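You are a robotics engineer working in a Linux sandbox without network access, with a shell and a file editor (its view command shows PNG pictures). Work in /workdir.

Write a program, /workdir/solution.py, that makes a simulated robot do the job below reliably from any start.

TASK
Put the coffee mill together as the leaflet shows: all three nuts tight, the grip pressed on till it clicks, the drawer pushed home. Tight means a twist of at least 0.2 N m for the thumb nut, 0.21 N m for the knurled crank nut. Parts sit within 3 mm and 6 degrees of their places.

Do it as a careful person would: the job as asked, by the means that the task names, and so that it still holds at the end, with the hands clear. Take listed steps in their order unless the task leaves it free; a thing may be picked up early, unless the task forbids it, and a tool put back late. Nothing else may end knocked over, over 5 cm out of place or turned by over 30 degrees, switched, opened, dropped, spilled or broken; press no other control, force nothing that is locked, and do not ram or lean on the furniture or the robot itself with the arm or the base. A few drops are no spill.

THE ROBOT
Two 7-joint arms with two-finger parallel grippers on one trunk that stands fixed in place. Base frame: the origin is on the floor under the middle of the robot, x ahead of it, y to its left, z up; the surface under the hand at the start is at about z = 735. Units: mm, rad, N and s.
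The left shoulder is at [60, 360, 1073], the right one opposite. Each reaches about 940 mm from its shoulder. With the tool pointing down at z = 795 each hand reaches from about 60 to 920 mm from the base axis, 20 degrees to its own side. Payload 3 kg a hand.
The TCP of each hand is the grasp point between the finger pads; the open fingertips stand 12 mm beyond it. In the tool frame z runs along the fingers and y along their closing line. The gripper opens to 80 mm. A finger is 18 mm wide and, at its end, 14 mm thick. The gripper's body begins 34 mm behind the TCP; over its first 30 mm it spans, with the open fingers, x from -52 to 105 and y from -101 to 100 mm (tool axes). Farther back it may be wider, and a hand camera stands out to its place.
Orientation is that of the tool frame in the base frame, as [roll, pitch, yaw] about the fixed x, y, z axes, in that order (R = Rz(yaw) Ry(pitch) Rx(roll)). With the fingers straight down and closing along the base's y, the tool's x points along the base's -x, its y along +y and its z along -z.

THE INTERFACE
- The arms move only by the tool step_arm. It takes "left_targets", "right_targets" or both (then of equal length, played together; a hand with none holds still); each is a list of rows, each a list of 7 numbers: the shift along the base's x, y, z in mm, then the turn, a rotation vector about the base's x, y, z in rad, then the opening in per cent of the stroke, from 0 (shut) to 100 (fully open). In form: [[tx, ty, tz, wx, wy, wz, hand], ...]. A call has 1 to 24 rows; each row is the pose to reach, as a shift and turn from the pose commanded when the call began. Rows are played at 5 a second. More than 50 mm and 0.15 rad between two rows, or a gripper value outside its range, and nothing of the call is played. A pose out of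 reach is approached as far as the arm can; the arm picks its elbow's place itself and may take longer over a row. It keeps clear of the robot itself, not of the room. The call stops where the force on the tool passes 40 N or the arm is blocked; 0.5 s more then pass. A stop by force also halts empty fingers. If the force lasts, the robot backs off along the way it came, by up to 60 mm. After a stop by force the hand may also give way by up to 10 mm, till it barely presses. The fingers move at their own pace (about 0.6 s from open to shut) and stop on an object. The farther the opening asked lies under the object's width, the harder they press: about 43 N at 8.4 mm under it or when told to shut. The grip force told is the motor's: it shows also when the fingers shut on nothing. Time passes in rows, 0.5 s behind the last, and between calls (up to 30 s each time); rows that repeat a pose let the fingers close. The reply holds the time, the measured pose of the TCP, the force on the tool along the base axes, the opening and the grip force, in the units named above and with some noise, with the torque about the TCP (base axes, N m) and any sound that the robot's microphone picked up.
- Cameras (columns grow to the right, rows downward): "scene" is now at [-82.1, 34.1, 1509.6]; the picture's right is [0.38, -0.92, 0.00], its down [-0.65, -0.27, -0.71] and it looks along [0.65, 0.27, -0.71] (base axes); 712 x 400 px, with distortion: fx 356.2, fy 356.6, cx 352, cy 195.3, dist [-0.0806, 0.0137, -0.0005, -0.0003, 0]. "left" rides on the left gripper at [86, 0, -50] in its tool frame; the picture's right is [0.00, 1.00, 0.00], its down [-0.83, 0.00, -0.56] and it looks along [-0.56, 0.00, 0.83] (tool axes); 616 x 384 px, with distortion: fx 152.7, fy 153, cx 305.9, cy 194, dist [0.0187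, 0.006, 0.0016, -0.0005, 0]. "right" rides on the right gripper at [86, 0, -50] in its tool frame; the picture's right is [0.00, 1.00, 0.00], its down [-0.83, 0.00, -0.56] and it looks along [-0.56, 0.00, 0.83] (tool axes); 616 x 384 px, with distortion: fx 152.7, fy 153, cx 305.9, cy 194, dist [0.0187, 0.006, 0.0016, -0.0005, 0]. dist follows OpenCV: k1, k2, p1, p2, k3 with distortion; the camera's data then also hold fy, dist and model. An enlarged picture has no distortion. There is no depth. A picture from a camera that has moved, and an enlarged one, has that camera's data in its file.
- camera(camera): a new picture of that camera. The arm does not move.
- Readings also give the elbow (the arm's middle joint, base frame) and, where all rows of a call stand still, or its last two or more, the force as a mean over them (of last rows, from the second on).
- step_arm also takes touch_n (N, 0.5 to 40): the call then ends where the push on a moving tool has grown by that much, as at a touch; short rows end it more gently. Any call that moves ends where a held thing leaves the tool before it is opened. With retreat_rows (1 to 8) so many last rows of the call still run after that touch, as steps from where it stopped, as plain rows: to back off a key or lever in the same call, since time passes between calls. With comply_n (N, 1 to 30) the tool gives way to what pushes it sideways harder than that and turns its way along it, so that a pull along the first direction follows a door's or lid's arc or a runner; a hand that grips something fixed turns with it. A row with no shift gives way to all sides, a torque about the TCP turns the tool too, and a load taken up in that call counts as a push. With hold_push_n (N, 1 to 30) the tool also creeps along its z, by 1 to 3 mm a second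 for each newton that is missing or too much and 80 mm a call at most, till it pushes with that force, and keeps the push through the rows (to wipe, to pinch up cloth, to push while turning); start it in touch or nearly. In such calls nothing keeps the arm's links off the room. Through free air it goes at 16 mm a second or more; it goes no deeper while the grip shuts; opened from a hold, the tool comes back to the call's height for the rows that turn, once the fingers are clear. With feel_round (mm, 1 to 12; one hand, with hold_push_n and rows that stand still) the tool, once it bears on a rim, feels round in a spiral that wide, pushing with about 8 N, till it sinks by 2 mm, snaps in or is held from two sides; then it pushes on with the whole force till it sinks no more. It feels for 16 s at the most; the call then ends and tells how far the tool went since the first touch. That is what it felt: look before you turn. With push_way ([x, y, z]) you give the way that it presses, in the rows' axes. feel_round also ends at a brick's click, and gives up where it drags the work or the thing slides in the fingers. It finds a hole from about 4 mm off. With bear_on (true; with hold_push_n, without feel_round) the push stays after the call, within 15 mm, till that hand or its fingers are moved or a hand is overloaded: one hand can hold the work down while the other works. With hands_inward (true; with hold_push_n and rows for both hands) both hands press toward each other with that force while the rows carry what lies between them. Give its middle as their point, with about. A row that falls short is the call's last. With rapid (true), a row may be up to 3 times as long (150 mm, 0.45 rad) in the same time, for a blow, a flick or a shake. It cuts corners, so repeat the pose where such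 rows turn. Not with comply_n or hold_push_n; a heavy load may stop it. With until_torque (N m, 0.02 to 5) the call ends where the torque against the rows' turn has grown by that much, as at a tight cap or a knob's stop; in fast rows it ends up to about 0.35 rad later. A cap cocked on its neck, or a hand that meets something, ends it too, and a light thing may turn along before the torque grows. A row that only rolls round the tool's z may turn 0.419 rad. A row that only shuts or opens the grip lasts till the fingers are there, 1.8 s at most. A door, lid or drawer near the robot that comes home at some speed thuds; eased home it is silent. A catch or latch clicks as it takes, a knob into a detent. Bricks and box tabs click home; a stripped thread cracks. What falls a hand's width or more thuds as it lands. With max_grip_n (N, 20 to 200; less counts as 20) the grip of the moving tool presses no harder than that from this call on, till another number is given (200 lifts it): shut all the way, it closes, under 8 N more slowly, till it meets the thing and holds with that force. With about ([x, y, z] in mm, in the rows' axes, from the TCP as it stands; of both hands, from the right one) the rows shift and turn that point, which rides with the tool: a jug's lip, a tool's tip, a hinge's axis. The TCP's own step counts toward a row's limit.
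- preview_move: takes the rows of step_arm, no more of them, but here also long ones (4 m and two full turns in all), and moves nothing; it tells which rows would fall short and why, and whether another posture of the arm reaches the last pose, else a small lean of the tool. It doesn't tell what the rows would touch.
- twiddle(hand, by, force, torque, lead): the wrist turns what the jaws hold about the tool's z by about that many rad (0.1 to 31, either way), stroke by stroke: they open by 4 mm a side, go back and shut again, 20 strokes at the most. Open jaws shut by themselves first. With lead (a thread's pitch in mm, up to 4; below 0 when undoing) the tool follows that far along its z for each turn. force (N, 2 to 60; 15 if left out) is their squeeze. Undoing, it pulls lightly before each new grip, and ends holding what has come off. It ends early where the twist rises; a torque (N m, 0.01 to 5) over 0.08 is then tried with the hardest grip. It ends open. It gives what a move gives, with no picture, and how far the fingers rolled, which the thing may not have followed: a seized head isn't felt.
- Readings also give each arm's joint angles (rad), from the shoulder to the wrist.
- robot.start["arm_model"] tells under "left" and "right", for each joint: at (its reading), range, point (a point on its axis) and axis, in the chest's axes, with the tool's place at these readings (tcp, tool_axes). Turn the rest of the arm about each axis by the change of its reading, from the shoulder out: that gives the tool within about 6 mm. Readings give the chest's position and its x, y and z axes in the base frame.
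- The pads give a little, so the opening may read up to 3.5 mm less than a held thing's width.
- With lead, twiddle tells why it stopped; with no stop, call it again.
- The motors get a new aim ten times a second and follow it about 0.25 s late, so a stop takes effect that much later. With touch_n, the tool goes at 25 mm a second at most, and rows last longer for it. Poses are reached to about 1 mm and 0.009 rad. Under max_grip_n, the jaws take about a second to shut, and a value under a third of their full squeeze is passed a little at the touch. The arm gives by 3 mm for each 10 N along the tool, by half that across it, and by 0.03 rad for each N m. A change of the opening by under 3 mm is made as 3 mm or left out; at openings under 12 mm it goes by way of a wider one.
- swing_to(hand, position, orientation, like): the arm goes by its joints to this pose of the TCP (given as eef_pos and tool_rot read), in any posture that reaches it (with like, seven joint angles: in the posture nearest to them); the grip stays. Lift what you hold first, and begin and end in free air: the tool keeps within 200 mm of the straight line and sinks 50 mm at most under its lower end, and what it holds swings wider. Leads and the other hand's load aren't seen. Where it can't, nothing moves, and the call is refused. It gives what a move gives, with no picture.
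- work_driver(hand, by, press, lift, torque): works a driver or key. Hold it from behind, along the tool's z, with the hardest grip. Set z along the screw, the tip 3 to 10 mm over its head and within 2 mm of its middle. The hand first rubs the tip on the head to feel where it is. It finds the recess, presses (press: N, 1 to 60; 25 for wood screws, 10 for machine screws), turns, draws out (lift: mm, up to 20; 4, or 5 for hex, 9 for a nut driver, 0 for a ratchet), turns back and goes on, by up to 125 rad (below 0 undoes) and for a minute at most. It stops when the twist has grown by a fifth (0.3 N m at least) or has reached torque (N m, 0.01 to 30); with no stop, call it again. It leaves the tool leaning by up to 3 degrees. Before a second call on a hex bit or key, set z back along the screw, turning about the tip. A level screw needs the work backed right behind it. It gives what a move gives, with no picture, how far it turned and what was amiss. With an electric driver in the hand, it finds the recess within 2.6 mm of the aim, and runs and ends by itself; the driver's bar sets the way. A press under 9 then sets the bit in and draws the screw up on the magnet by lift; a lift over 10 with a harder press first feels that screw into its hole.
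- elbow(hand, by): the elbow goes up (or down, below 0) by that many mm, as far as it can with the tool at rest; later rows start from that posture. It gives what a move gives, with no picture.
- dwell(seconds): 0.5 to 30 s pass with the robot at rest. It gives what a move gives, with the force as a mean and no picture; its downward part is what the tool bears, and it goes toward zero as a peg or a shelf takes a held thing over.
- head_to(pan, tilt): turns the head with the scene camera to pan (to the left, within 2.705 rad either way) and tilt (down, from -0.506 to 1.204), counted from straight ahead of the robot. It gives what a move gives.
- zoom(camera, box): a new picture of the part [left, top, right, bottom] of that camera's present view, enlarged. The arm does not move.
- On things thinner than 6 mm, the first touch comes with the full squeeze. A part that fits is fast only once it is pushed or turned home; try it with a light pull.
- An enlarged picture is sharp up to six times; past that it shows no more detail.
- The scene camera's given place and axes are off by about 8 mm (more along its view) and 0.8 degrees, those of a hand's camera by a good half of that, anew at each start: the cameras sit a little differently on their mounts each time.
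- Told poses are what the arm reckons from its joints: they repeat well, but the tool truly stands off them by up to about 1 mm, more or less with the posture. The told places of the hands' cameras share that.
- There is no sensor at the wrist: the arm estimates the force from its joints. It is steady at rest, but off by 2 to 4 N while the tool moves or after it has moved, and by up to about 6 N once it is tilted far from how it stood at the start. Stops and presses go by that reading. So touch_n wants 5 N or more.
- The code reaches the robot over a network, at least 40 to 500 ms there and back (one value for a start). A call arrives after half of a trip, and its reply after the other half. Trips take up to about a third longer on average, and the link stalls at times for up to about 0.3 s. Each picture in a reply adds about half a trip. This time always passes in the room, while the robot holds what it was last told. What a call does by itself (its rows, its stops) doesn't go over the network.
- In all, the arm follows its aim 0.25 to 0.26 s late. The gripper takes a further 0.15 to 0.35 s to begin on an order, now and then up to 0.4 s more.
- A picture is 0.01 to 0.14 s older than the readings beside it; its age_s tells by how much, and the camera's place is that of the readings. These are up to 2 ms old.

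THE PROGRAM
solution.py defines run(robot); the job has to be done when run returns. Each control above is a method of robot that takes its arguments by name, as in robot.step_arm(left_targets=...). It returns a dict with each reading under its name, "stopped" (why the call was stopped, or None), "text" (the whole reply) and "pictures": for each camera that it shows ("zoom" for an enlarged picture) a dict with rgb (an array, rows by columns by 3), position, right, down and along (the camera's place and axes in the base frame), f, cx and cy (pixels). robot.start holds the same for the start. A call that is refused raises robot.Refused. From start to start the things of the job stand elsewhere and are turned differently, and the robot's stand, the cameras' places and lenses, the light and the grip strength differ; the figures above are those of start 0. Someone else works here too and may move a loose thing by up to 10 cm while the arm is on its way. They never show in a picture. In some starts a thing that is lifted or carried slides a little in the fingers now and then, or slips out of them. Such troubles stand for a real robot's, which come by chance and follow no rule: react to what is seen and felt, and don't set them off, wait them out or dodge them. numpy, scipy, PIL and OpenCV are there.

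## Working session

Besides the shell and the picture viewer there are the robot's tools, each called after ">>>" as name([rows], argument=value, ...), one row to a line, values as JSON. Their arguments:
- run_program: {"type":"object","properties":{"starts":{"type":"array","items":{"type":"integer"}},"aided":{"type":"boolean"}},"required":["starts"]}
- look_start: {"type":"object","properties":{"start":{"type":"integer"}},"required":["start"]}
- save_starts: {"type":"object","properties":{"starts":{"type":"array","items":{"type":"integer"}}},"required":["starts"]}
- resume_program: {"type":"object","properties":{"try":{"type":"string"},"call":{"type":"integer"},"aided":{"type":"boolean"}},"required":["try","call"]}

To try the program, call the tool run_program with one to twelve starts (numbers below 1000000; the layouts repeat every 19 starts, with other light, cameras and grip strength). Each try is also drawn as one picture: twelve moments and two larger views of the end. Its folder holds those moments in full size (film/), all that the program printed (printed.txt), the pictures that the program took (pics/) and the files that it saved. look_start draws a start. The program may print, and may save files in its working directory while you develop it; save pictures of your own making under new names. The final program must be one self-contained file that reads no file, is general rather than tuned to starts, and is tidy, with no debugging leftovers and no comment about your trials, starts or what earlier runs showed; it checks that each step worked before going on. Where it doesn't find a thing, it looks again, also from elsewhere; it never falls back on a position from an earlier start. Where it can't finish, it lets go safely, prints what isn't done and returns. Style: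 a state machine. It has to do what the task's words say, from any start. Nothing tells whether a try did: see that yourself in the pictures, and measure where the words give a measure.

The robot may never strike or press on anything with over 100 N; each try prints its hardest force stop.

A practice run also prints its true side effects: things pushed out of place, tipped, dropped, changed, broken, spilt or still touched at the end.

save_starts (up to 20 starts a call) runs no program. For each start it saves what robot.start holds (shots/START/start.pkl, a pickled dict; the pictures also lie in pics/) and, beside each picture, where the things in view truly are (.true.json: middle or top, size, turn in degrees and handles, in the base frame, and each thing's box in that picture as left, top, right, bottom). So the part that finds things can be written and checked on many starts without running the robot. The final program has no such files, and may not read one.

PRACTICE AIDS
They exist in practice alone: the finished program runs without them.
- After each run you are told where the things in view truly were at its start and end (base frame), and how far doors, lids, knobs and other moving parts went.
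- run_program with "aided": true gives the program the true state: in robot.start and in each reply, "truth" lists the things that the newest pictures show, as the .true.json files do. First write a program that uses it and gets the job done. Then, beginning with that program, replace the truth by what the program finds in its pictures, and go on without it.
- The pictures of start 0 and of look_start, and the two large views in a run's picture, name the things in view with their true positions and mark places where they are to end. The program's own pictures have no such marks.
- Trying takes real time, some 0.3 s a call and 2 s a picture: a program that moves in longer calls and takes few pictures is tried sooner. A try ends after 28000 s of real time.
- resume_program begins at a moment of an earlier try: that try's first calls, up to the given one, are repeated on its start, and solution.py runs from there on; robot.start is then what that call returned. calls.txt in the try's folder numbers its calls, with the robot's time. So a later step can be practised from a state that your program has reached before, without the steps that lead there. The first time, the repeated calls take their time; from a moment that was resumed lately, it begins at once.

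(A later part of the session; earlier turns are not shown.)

```bash
cd /workdir && for s in 1 17; do echo "=== $s"; awk '/PLAN crank/{f=1} f' runs/026_start$s/log.txt | grep -v "fit x" | cut -c1-330 | head -110; done
```

```text
=== 1
>>> PLAN crank 3.0 left True [ 0.   0.  14.5] yaw 0.00 tilt [0. 0.]
>>> on_fetch crank t 106.6 w 30.4
   [82] fit crank [506.23 190.3  734.41] yaw -0.21 tilt [-0.01 -0.02] share 0.70 | moved [-0.07  0.3  -0.09] yaw -0.21 tilt [-0.01 -0.02]
   [84] fit crank [505.78 190.55 734.08] yaw -0.24 tilt [-0.   -0.03] share 0.75 | moved [-0.45  0.25 -0.33] yaw -0.03 tilt [ 0.01 -0.01]
   [84] fit crank [505.82 190.51 734.07] yaw -0.24 tilt [ 0.02 -0.14] share 0.75 | moved [ 0.04 -0.04 -0.01] yaw -0.00 tilt [ 0.02 -0.1 ]
   [87] fit crank [506.39 190.56 734.07] yaw -0.66 tilt [ 0.03 -0.2 ] share 0.74 | moved [ 0.57  0.05 -0.  ] yaw -0.42 tilt [ 0.01 -0.07]
   [87] fit crank [506.87 190.56 733.8 ] yaw -0.67 tilt [ 0.01 -0.46] share 0.75 | moved [ 0.48  0.   -0.26] yaw -0.01 tilt [-0.02 -0.25]
   [89] fit crank [507.15 191.18 762.98] yaw -0.65 tilt [ 0.01 -0.45] share 0.77 | moved [-0.02  0.03 -0.02] yaw 0.02 tilt [-0.    0.01]
   [89] fit crank [506.3  191.18 763.24] yaw -0.65 tilt [-0.04  0.58] share 0.84 | moved [-0.86  0.02  0.24] yaw 0.02 tilt [-0.05  1.04]
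>>> on_fit crank t 121.1 w 21.6
   [92] fit crank [788.8  287.22 920.08] yaw -103.93 tilt [-0.15 -0.23] share 0.79 | moved [-0.06 -0.08 -0.07] yaw -0.09 tilt [-0.   -0.01]
   [92] fit crank [789.32 288.88 922.06] yaw -103.72 tilt [ 0.13 -2.51] share 0.83 | moved [-1.79  0.02  1.92] yaw 0.12 tilt [ 0.28 -2.28]
   [95] down 0 [0.58 0.09 0.46] yaw 0.12 tilt [-0.23  0.14]
   [96] fit crank [788.17 286.9  891.29] yaw -104.10 tilt [-0.26 -0.07] share 0.81 | moved [-0.06 -0.2  -0.06] yaw -0.14 tilt [-0.   -0.01]
   [96] fit crank [788.69 288.07 893.06] yaw -103.77 tilt [ 0.06 -2.73] share 0.88 | moved [-1.32  0.02  1.72] yaw 0.18 tilt [ 0.33 -2.68]
   [96] seen [-0.75  0.11  2.15] yaw 0.30 tilt [ 0.09 -2.54]
>>> on_check crank t 135.9 w 30.6
   [100] fit crank [787.95 287.31 892.87] yaw -104.60 tilt [-0.67  7.87] share 0.77 | moved [ 0.28 -0.41 -0.25] yaw -0.88 tilt [-0.55 -0.22]
   [100] fit crank [787.93 287.26 892.82] yaw -104.60 tilt [-0.7   7.83] share 0.76 | moved [ 0.34 -0.42 -0.31] yaw -0.87 tilt [-0.6   0.89]
   [100] inspect crank 0.77 [ 0.25 -0.4   1.71] yaw -0.47 tilt [-0.67  7.8 ]
   TRUE [([777.0, 247.0, 900.0], -105.0, 8)] case [([788.0, 288.0, 808.0], -103.0, 0)] crank [([777.0, 247.0, 900.0], -105.0, 8)]
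>>> PLAN knurled 1.5 left True [ 0.  0. 16.] yaw 120.00 tilt [0. 0.]
>>> on_fetch knurled t 135.9 w 30.6
   [103] fit knurled [653.1   35.38 734.52] yaw 165.00 tilt [ 0. -0.] share 0.62 | moved [-0.26  0.57  0.02] yaw 0.00 tilt [ 0. -0.]
   [105] fit knurled [653.16  35.1  734.62] yaw 165.01 tilt [ 0. -0.] share 0.71 | moved [-0.13  0.26  0.1 ] yaw 0.01 tilt [ 0. -0.]
   [105] fit knurled [653.05  35.45 734.83] yaw 165.01 tilt [ 0. -0.] share 0.67 | moved [ 0.19 -0.31  0.2 ] yaw -0.00 tilt [ 0. -0.]
   [108] fit knurled [653.18  35.02 734.83] yaw 165.01 tilt [ 0.01 -0.01] share 0.69 | moved [-0.23  0.38  0.  ] yaw 0.00 tilt [ 0.01 -0.01]
   [108] fit knurled [652.71  36.41 735.74] yaw 165.01 tilt [-1.1  -0.79] share 0.73 | moved [ 0.81 -1.23  0.91] yaw 0.00 tilt [-1.11 -0.78]
   [110] fit knurled [652.97  36.7  765.25] yaw 165.01 tilt [-1.04 -0.9 ] share 0.78 | moved [0.01 0.01 0.01] yaw 0.00 tilt [-0. -0.]
   [110] fit knurled [652.86  36.92 765.39] yaw 165.02 tilt [-1.39 -1.05] share 0.78 | moved [ 0.17 -0.18  0.15] yaw 0.02 tilt [-0.36 -0.15]
>>> on_fit knurled t 149.8 w 28.8
   [113] fit knurled [787.03 287.79 922.05] yaw -164.17 tilt [-1.14 -0.95] share 0.67 | moved [0.01 0.01 0.  ] yaw 0.00 tilt [-0. -0.]
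   [113] fit knurled [786.49 288.21 922.28] yaw -164.14 tilt [-2.4  -1.75] share 0.71 | moved [ 0.43 -0.54  0.22] yaw 0.03 tilt [-1.26 -0.8 ]
   [116] down 0 [-0.49 -0.06 12.17] yaw -0.03 tilt [0.13 0.58]
   [118] down 1 [-0.58 -0.14 11.76] yaw 0.26 tilt [0.32 0.02]
   ! 120 step_arm ["stopped in row 4 (left hand): TOUCH"]
   [120] down 2 [ 0.31 -0.29 11.86] yaw -0.20 tilt [ 0.23 -0.3 ]
   ! 122 step_arm ["stopped in row 5 (left hand): TOUCH"]
   [122] down 3 [-0.34  1.27 11.96] yaw 0.31 tilt [-0.22  0.38]
   ! 124 step_arm ["stopped in row 5 (left hand): TOUCH"]
   [124] down 4 [ 1.25  0.46 12.06] yaw 0.26 tilt [-0.16 -0.18]
   [126] down 5 [-1.23  0.26 12.06] yaw -0.26 tilt [0.38 0.13]
   ! 128 step_arm ["stopped in row 4 (left hand): TOUCH"]
   [128] down 6 [ 0.21  0.87 11.96] yaw 0.26 tilt [-0.03  0.16]
   [130] down 7 [-0.17 -1.57 11.96] yaw -0.26 tilt [0.13 0.12]
   ! 132 step_arm ["stopped in row 4 (left hand): TOUCH"]
   [132] down 8 [-0.17  0.97 11.76] yaw 0.32 tilt [-0.16 -0.18]
   [134] down 9 [ 0.27  0.42 11.66] yaw -0.20 tilt [-0.09  0.26]
   ! 136 step_arm ["stopped in row 3 (left hand): TOUCH"]
   [136] down 10 [-0.48 -0.94 11.66] yaw 0.26 tilt [0.18 0.02]
   [138] down 11 [-0.88  0.94 11.77] yaw -0.08 tilt [0.27 0.33]
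   [140] fit knurled [785.75 288.83 916.15] yaw -164.28 tilt [-1.25 -0.88] share 0.72 | moved [0.01 0.01 0.  ] yaw 0.00 tilt [-0. -0.]
   [140] fit knurled [785.41 289.08 916.37] yaw -164.26 tilt [-1.93 -1.3 ] share 0.74 | moved [ 0.27 -0.33  0.22] yaw 0.02 tilt [-0.68 -0.42]
   [140] seen [ 0.92 -0.25 12.16] yaw -0.14 tilt [-0.06 -0.13]
   [142] fit knurled [785.5  288.93 919.24] yaw -164.28 tilt [-1.28 -1.05] share 0.71 | moved [ 0.01  0.01 -0.  ] yaw 0.00 tilt [-0. -0.]
   [142] fit knurled [785.1  289.23 919.51] yaw -164.26 tilt [-1.96 -1.45] share 0.74 | moved [ 0.32 -0.39  0.25] yaw 0.02 tilt [-0.68 -0.41]
   ! 145 step_arm ["stopped in row 7 (left hand): TOUCH"]
   [145] down 0 [-0.24 -0.53 11.95] yaw 0.06 tilt [-0.11 -0.03]
   [147] down 1 [ 0.08  0.52 11.86] yaw -0.34 tilt [-0.08  0.26]
   ! 149 step_arm ["stopped in row 3 (left hand): TOUCH"]
   [149] down 2 [-0.01 -0.66 11.85] yaw 0.23 tilt [0.03 0.06]
   [151] down 3 [-1.46  0.79 11.76] yaw -0.11 tilt [0.03 0.06]
   [153] down 4 [ 0.1   0.24 11.86] yaw -0.11 tilt [0.08 0.22]
   ! 155 step_arm ["stopped in row 4 (left hand): TOUCH"]
   [155] down 5 [-0.11  0.36 11.85] yaw 0.29 tilt [-0.14  0.02]
   ! 157 step_arm ["stopped in row 5 (left hand): TOUCH"]
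   [157] down 6 [ 0.23  0.3  11.95] yaw -0.23 tilt [-0.06 -0.12]
   [159] down 7 [-0.67 -1.59 11.76] yaw 0.41 tilt [0.54 0.22]
   ! 161 step_arm ["stopped in row 4 (left hand): TOUCH"]
   [161] down 8 [-0.52  1.49 11.85] yaw -0.51 tilt [-0.31 -0.27]
   [163] down 9 [-0.23  0.46 11.76] yaw 0.18 tilt [0.13 0.12]
   ! 165 step_arm ["stopped in row 3 (left hand): TOUCH"]
   [165] down 10 [-0.17 -0.29 11.85] yaw -0.28 tilt [ 0.04 -0.07]
   [167] down 11 [-0.83  1.26 11.86] yaw 0.23 tilt [0.13 0.12]
   ! 169 step_arm ["stopped in row 3 (left hand): TOUCH"]
   [169] down 12 [ 0.38 -1.5  11.95] yaw -0.34 tilt [0.03 0.06]
   [171] down 13 [-1.88 -0.13 11.86] yaw 0.29 tilt [0.08 0.22]
   ! 173 step_arm ["stopped in row 4 (left hand): TOUCH"]
   [173] down 14 [ 0.79  0.67 11.86] yaw -0.11 tilt [0.03 0.06]
   [175] down 15 [-1.06 -0.28 11.85] yaw 0.00 tilt [-0.02  0.16]
   ! 177 step_arm ["stopped in row 4 (left hand): TOUCH"]
   [177] down 16 [ 0.06  0.53 11.75] yaw -0.11 tilt [-0.11 -0.03]
   [179] down 17 [ 0.45 -0.09 11.76] yaw 0.00 tilt [-0.02  0.16]
   ! 181 step_arm ["stopped in row 3 (left hand): TOUCH"]
   [181] down 18 [-1.06 -1.54 11.85] yaw 0.00 tilt [ 0.25 -0.08]
   [183] down 19 [0.15 1.94 8.06] yaw 0.00 tilt [ 0.12 -0.09]
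   [184] fit knurled [787.26 286.68 912.04] yaw -164.05 tilt [-1.07 -0.85] share 0.69 | moved [0.02 0.01 0.  ] yaw 0.00 tilt [-0. -0.]
   [184] fit knurled [786.92 286.86 912.24] yaw -164.02 tilt [-1.56 -1.26] share 0.70 | moved [ 0.3  -0.26  0.19] yaw 0.03 tilt [-0.49 -0.41]
   [184] seen [0.15 1.94 8.06] yaw 0.00 tilt [ 0.12 -0.09]
>>> on_fasten knurled t 241.1 w 37.8
   [190] fit knurled [787.17 286.25 910.51] yaw -164.03 tilt [-1.58  0.93] share 0.59 | moved [ 1.43  1.19 -0.62] yaw 0.02 tilt [-1.49  0.93]
   [190] inspect knurled 0.59 [1.43 1.2  7.38] yaw 0.27 tilt [-1.49  0.93]
   ! 192 twiddle ['fingers rolled: 18.675', 'strokes: 7']
   Q [-0.332, 0.815, 0.604, 1.367, -0.485, 1.103, -3.402] [336.8, 406.1, 1240.3] [ 328.  333. 1257.] -2.86
   Q [-0.206, 0.766, 0.419, 1.368, -0.326, 1.075, -2.353] [([821.0, 261.0, 900.0], -41.0, 8)] [([789.0, 287.0, 852.0], -40.0, 1)] [([788.0, 288.0, 808.0], -103.0, 0)]
   [198] fit knurled [788.81 288.01 911.05] yaw -164.01 tilt [-0.47 -0.83] share 0.60 | moved [-0.71 -0.19 -0.12] yaw 0.01 tilt [-0.36 -0.81]
   [198] inspect knurled 0.60 [-0.71 -0.19  7.88] yaw 0.14 tilt [-0.36 -0.81]
   ! 200 twiddle ['fingers rolled: 18.675', 'strokes: 7']
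   Q [-0.332, 0.815, 0.602, 1.368, -0.483, 1.101, -3.412] [337.1, 405.9, 1240.2] [ 328.  333. 1257.] -2.87
   Q [-0.206, 0.766, 0.417, 1.372, -0.323, 1.073, -2.361] [([831.0, 287.0, 900.0], -1.0, 8)] [([789.0, 288.0, 852.0], -1.0, 2)] [([788.0, 288.0, 808.0], -103.0, 0)]
   [205] fit knurled [789.41 288.45 910.73] yaw -164.04 tilt [-0.03 -1.02] share 0.70 | moved [-1.18 -0.33  0.52] yaw -0.03 tilt [ 0.09 -0.96]
   [205] inspect knurled 0.70 [-1.18 -0.34  7.52] yaw 0.12 tilt [ 0.09 -0.96]
   ! 207 twiddle ['fingers rolled: 18.675', 'strokes: 7']
   Q [-0.34, 0.812, 0.606, 1.375, -0.478, 1.091, -3.416] [336.0, 408.0, 1241.0] [ 328.  334. 1258.] -2.87
   Q [-0.204, 0.764, 0.412, 1.374, -0.326, 1.066, -2.347] [([816.0, 319.0, 900.0], 47.0, 7)] [([788.0, 289.0, 852.0], 47.0, 1)] [([788.0, 288.0, 808.0], -103.0, 0)]
   [213] fit knurled [788.93 288.39 908.77] yaw -164.04 tilt [-0.02 -1.04] share 0.74 | moved [-0.81 -0.41  0.55] yaw 0.00 tilt [ 0.11 -0.99]
   [213] inspect knurled 0.74 [-0.81 -0.41  5.55] yaw -0.03 tilt [ 0.11 -0.99]
   ! 215 twiddle ['fingers rolled: 18.675', 'strokes: 7']
   Q [-0.333, 0.817, 0.602, 1.368, -0.483, 1.101, -3.405] [337.0, 406.0, 1239.9] [ 329.  333. 1257.] -2.86
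   Q [-0.208, 0.763, 0.417, 1.381, -0.326, 1.063, -2.356] [([777.0, 328.0, 900.0], 103.0, 8)] [([787.0, 288.0, 852.0], 103.0, 1)] [([788.0, 288.0, 808.0], -103.0, 0)]
=== 17
>>> PLAN crank 3.4 right True [ 0.   0.  14.5] yaw 0.00 tilt [0. 0.]
>>> on_fetch crank t 104.4 w 30.4
   [92] fit crank [ 743.91 -449.36  734.99] yaw -94.00 tilt [-0.01 -0.13] share 0.83 | moved [-1.05  0.07  0.49] yaw 0.00 tilt [-0.01 -0.13]
   [94] fit crank [ 743.75 -448.22  735.31] yaw -93.60 tilt [-0.03 -0.17] share 0.79 | moved [-0.12 -0.17  0.32] yaw 0.39 tilt [-0.02 -0.05]
   [94] fit crank [ 743.87 -447.92  735.62] yaw -93.73 tilt [-0.02 -0.19] share 0.71 | moved [-0.31  0.1   0.31] yaw -0.12 tilt [ 0.01 -0.02]
   [97] fit crank [ 744.09 -448.14  735.62] yaw -93.74 tilt [-0.17  0.07] share 0.85 | moved [ 0.21  0.24 -0.  ] yaw -0.01 tilt [-0.15  0.26]
   [97] fit crank [ 743.89 -449.34  734.83] yaw -93.67 tilt [-0.51 -0.33] share 0.83 | moved [ 1.2  -0.13 -0.79] yaw 0.07 tilt [-0.34 -0.39]
   [99] fit crank [ 743.26 -449.35  765.04] yaw -93.68 tilt [-0.52 -0.73] share 0.86 | moved [ 0.01 -0.02  0.  ] yaw -0.01 tilt [-0. -0.]
   [99] fit crank [ 743.3  -449.54  764.93] yaw -93.76 tilt [-0.33 -0.78] share 0.84 | moved [ 0.19  0.04 -0.11] yaw -0.09 tilt [ 0.19 -0.05]
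>>> on_fit crank t 116.9 w 21.3
   [101] fit crank [ 667.19 -119.35  920.4 ] yaw -15.34 tilt [-0.39 -0.31] share 0.87 | moved [0.03 0.09 0.07] yaw 0.00 tilt [0.01 0.02]
   [101] fit crank [ 666.53 -119.12  920.9 ] yaw -15.32 tilt [-0.08 -0.01] share 0.88 | moved [-0.66  0.13  0.58] yaw 0.03 tilt [0.32 0.32]
   ! 104 step_arm ["stopped in row 6 (right hand): TOUCH"]
   [104] down 0 [ 0.21  0.78 24.33] yaw -0.04 tilt [-0.02  0.05]
   ! 106 step_arm ["stopped in row 14 (right hand): TOUCH"]
   [106] down 1 [-0.45  0.19 11.23] yaw -0.04 tilt [-0.02  0.05]
   [108] down 1 [-0.37 -0.8   0.43] yaw -0.04 tilt [0.05 0.05]
   [109] fit crank [ 666.79 -120.64  890.99] yaw -15.48 tilt [-0.33 -0.3 ] share 0.91 | moved [0.03 0.09 0.06] yaw -0.01 tilt [0.01 0.02]
   [109] fit crank [ 666.13 -120.35  891.53] yaw -15.50 tilt [0.01 0.04] share 0.92 | moved [-0.68  0.18  0.61] yaw -0.03 tilt [0.35 0.37]
   [109] seen [-0.37 -0.8   0.43] yaw -0.04 tilt [0.05 0.05]
>>> on_check crank t 133.2 w 30.4
   [113] fit crank [ 667.22 -119.26  892.62] yaw -16.54 tilt [0.33 7.93] share 0.92 | moved [ 0.59  0.12 -0.57] yaw -0.97 tilt [ 0.48 -0.11]
   [113] fit crank [ 667.19 -119.25  892.65] yaw -16.54 tilt [0.33 7.95] share 0.92 | moved [ 0.56  0.12 -0.53] yaw -0.97 tilt [ 0.51 -1.24]
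   [113] inspect crank 0.92 [0.51 0.12 1.35] yaw -1.16 tilt [0.34 7.91]
   TRUE [([706.0, -130.0, 900.0], -16.0, 8)] case [([666.0, -117.0, 808.0], -16.0, 0)] crank [([706.0, -130.0, 900.0], -16.0, 8)]
>>> PLAN knurled 1.5 right True [ 0.  0. 16.] yaw -60.00 tilt [0. 0.]
>>> on_fetch knurled t 133.2 w 30.4
   [116] fit knurled [ 490.38 -612.25  734.56] yaw 80.99 tilt [-0. -0.] share 0.60 | moved [-0.19 -0.41  0.06] yaw -0.01 tilt [-0. -0.]
   [118] fit knurled [ 490.94 -611.66  734.67] yaw 81.03 tilt [-0. -0.] share 0.68 | moved [0.51 0.52 0.11] yaw 0.04 tilt [0. 0.]
   [118] fit knurled [ 490.52 -611.82  734.83] yaw 81.03 tilt [0. 0.] share 0.64 | moved [-0.22  0.39  0.17] yaw -0.00 tilt [0. 0.]
   [121] fit knurled [ 489.9  -611.44  734.83] yaw 81.03 tilt [-0.07 -0.  ] share 0.70 | moved [ 0.28  0.68 -0.  ] yaw 0.00 tilt [-0.07 -0.  ]
   [121] fit knurled [ 489.88 -611.39  734.81] yaw 81.03 tilt [-0.24 -0.19] share 0.69 | moved [ 0.04  0.02 -0.03] yaw -0.00 tilt [-0.17 -0.19]
   [123] fit knurled [ 489.86 -610.91  764.53] yaw 81.14 tilt [-0.09 -0.1 ] share 0.68 | moved [ 0.   -0.02  0.02] yaw 0.00 tilt [0. 0.]
   [123] fit knurled [ 489.83 -610.9   764.59] yaw 81.14 tilt [ 0.07 -0.04] share 0.70 | moved [0.01 0.01 0.08] yaw -0.00 tilt [0.16 0.06]
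>>> on_fit knurled t 146.8 w 29.0
   [125] fit knurled [ 666.52 -119.5   922.71] yaw 119.53 tilt [-0.15 -0.34] share 0.71 | moved [0.03 0.   0.  ] yaw -0.00 tilt [0.01 0.  ]
   [125] fit knurled [ 666.55 -119.25  922.58] yaw 119.51 tilt [ 0.22 -0.21] share 0.70 | moved [ 0.23 -0.15 -0.12] yaw -0.02 tilt [0.37 0.13]
   ! 128 step_arm ["stopped in row 7 (right hand): TOUCH"]
   [128] down 0 [-0.21 -0.1  12.19] yaw -0.14 tilt [-0.01 -0.15]
   ! 130 step_arm ["stopped in row 5 (right hand): TOUCH"]
   [130] down 1 [ 0.12  0.36 12.19] yaw -0.08 tilt [0.45 0.19]
   ! 132 step_arm ["stopped in row 5 (right hand): TOUCH"]
   [132] down 2 [ 0.08 -0.78 12.39] yaw -0.08 tilt [-0.15 -0.03]
   ! 134 step_arm ["stopped in row 5 (right hand): TOUCH"]
   [134] down 3 [-0.59 -0.43 12.29] yaw 0.03 tilt [-0.14  0.19]
   ! 136 step_arm ["stopped in row 5 (right hand): TOUCH"]
   [136] down 4 [ 0.95  0.3  12.38] yaw -0.02 tilt [ 0.04 -0.25]
   ! 138 step_arm ["stopped in row 6 (right hand): TOUCH"]
   [138] down 5 [ 0.08 -0.72 11.99] yaw -0.02 tilt [-0.24  0.13]
   ! 140 step_arm ["stopped in row 5 (right hand): TOUCH"]
   [140] down 6 [-0.61  0.39 12.18] yaw -0.02 tilt [ 0.04 -0.25]
   ! 142 step_arm ["stopped in row 5 (right hand): TOUCH"]
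   [142] down 7 [ 1.4  -0.65 12.29] yaw 0.03 tilt [-0.21  0.07]
   ! 144 step_arm ["stopped in row 5 (right hand): TOUCH"]
   [144] down 8 [-0.87 -0.35 11.99] yaw 0.04 tilt [0.13 0.4 ]
   ! 146 step_arm ["stopped in row 5 (right hand): TOUCH"]
   [146] down 9 [-0.18  0.41 11.99] yaw 0.03 tilt [-0.1  0. ]
   ! 148 step_arm ["stopped in row 5 (right hand): TOUCH"]
   [148] down 10 [ 0.75 -0.58 12.39] yaw 0.03 tilt [-0.1  0. ]
   [150] down 11 [-1.03 -0.41 12.09] yaw 0.03 tilt [ 0.19 -0.03]
   [152] fit knurled [ 665.41 -118.77  915.31] yaw 119.76 tilt [ 0.02 -0.17] share 0.67 | moved [ 0.02 -0.    0.01] yaw -0.00 tilt [ 0. -0.]
   [152] fit knurled [ 665.42 -118.58  915.23] yaw 119.74 tilt [ 0.45 -0.03] share 0.68 | moved [ 0.18 -0.1  -0.08] yaw -0.01 tilt [0.44 0.14]
   [152] seen [ 0.45  0.58 12.19] yaw 0.09 tilt [0.16 0.02]
   [154] fit knurled [ 664.7  -118.26  918.71] yaw 119.70 tilt [ 0.05 -0.22] share 0.72 | moved [ 0.02 -0.    0.01] yaw -0.00 tilt [ 0. -0.]
   [154] fit knurled [ 664.71 -118.04  918.61] yaw 119.68 tilt [ 0.41 -0.12] share 0.72 | moved [ 0.2  -0.12 -0.1 ] yaw -0.02 tilt [0.36 0.1 ]
   ! 157 step_arm ["stopped in row 8 (right hand): TOUCH"]
   [157] down 0 [ 1.14 -0.27 12.36] yaw 0.00 tilt [ 0.17 -0.04]
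   ! 159 step_arm ["stopped in row 5 (right hand): TOUCH"]
   [159] down 1 [-0.29 -0.36 12.26] yaw 0.00 tilt [-0.12  0.12]
   ! 161 step_arm ["stopped in row 5 (right hand): TOUCH"]
   [161] down 2 [ 0.51  0.22 12.16] yaw 0.00 tilt [-0.12  0.12]
   [163] down 3 [-0.96 -0.5  12.16] yaw 0.06 tilt [-0.27  0.25]
   ! 165 step_arm ["stopped in row 4 (right hand): TOUCH"]
   [165] down 4 [ 0.27  1.01 12.26] yaw -0.05 tilt [-0.12 -0.34]
   ! 167 step_arm ["stopped in row 5 (right hand): TOUCH"]
   [167] down 5 [ 0.59 -1.23 11.97] yaw -0.05 tilt [0.14 0.01]
   ! 169 step_arm ["stopped in row 5 (right hand): TOUCH"]
   [169] down 6 [-0.47  0.13 12.16] yaw -0.05 tilt [-0.02  0.05]
   ! 171 step_arm ["stopped in row 5 (right hand): TOUCH"]
   [171] down 7 [ 1.    0.05 11.96] yaw -0.05 tilt [-0.17  0.09]
   ! 173 step_arm ["stopped in row 5 (right hand): TOUCH"]
   [173] down 8 [-0.29 -0.91 12.06] yaw -0.05 tilt [ 0.13 -0.33]
   [175] down 9 [ 0.6   0.41 12.16] yaw -0.40 tilt [-0.07  0.15]
   ! 177 step_arm ["stopped in row 4 (right hand): TOUCH"]
   [177] down 10 [ 0.2   0.2  12.16] yaw 0.18 tilt [-0.14 -0.09]
   ! 179 step_arm ["stopped in row 5 (right hand): TOUCH"]
   [179] down 11 [-0.18 -0.49 12.26] yaw 0.18 tilt [-0.11 -0.14]
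   ! 181 step_arm ["stopped in row 5 (right hand): TOUCH"]
   [181] down 12 [ 0.59  0.38 12.06] yaw -0.23 tilt [0.14 0.01]
   ! 183 step_arm ["stopped in row 5 (right hand): TOUCH"]
   [183] down 13 [-0.44 -1.37 12.17] yaw 0.23 tilt [0.08 0.11]
   ! 185 step_arm ["stopped in row 5 (right hand): TOUCH"]
   [185] down 14 [-0.92  0.84 12.16] yaw -0.22 tilt [0.02 0.21]
   [187] down 15 [ 1.37 -1.63 12.06] yaw 0.29 tilt [-0.37 -0.49]
   ! 189 step_arm ["stopped in row 4 (right hand): TOUCH"]
   [189] down 16 [-1.44  0.33 12.06] yaw -0.11 tilt [0.02 0.21]
   ! 191 step_arm ["stopped in row 5 (right hand): TOUCH"]
   [191] down 17 [ 0.78  0.85 12.06] yaw -0.11 tilt [ 0.07 -0.1 ]
   ! 193 step_arm ["stopped in row 5 (right hand): TOUCH"]
   [193] down 18 [ 0.23 -0.93 12.06] yaw 0.35 tilt [ 0.02 -0.13]
   [195] down 19 [-0.99  0.48 12.16] yaw -0.05 tilt [-0.14  0.26]
   [197] fit knurled [ 665.15 -117.6   915.35] yaw 119.81 tilt [-0.18 -0.29] share 0.80 | moved [ 0.03 -0.02  0.04] yaw -0.00 tilt [ 0. -0.]
   [197] fit knurled [ 665.09 -117.58  915.39] yaw 119.81 tilt [ 0.49 -0.03] share 0.85 | moved [0.08 0.02 0.08] yaw -0.01 tilt [0.67 0.26]
   [197] seen [ 1.47  0.42 12.16] yaw 0.06 tilt [-0.06 -0.11]
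   [199] fit knurled [ 664.83 -118.    918.65] yaw 119.81 tilt [-0.1  -0.31] share 0.80 | moved [ 0.04 -0.02  0.04] yaw -0.00 tilt [ 0. -0.]
   [199] fit knurled [ 664.79 -117.95  918.67] yaw 119.81 tilt [ 0.49 -0.1 ] share 0.86 | moved [ 0.1  -0.01  0.06] yaw -0.01 tilt [0.6  0.21]
   ! 202 step_arm ["stopped in row 7 (right hand): TOUCH"]
   [202] down 0 [ 0.25 -0.11 12.28] yaw 0.02 tilt [-0.04 -0.1 ]
   ! 204 step_arm ["stopped in row 5 (right hand): TOUCH"]
   [204] down 1 [-0.09  0.15 12.08] yaw 0.02 tilt [0.38 0.21]
```

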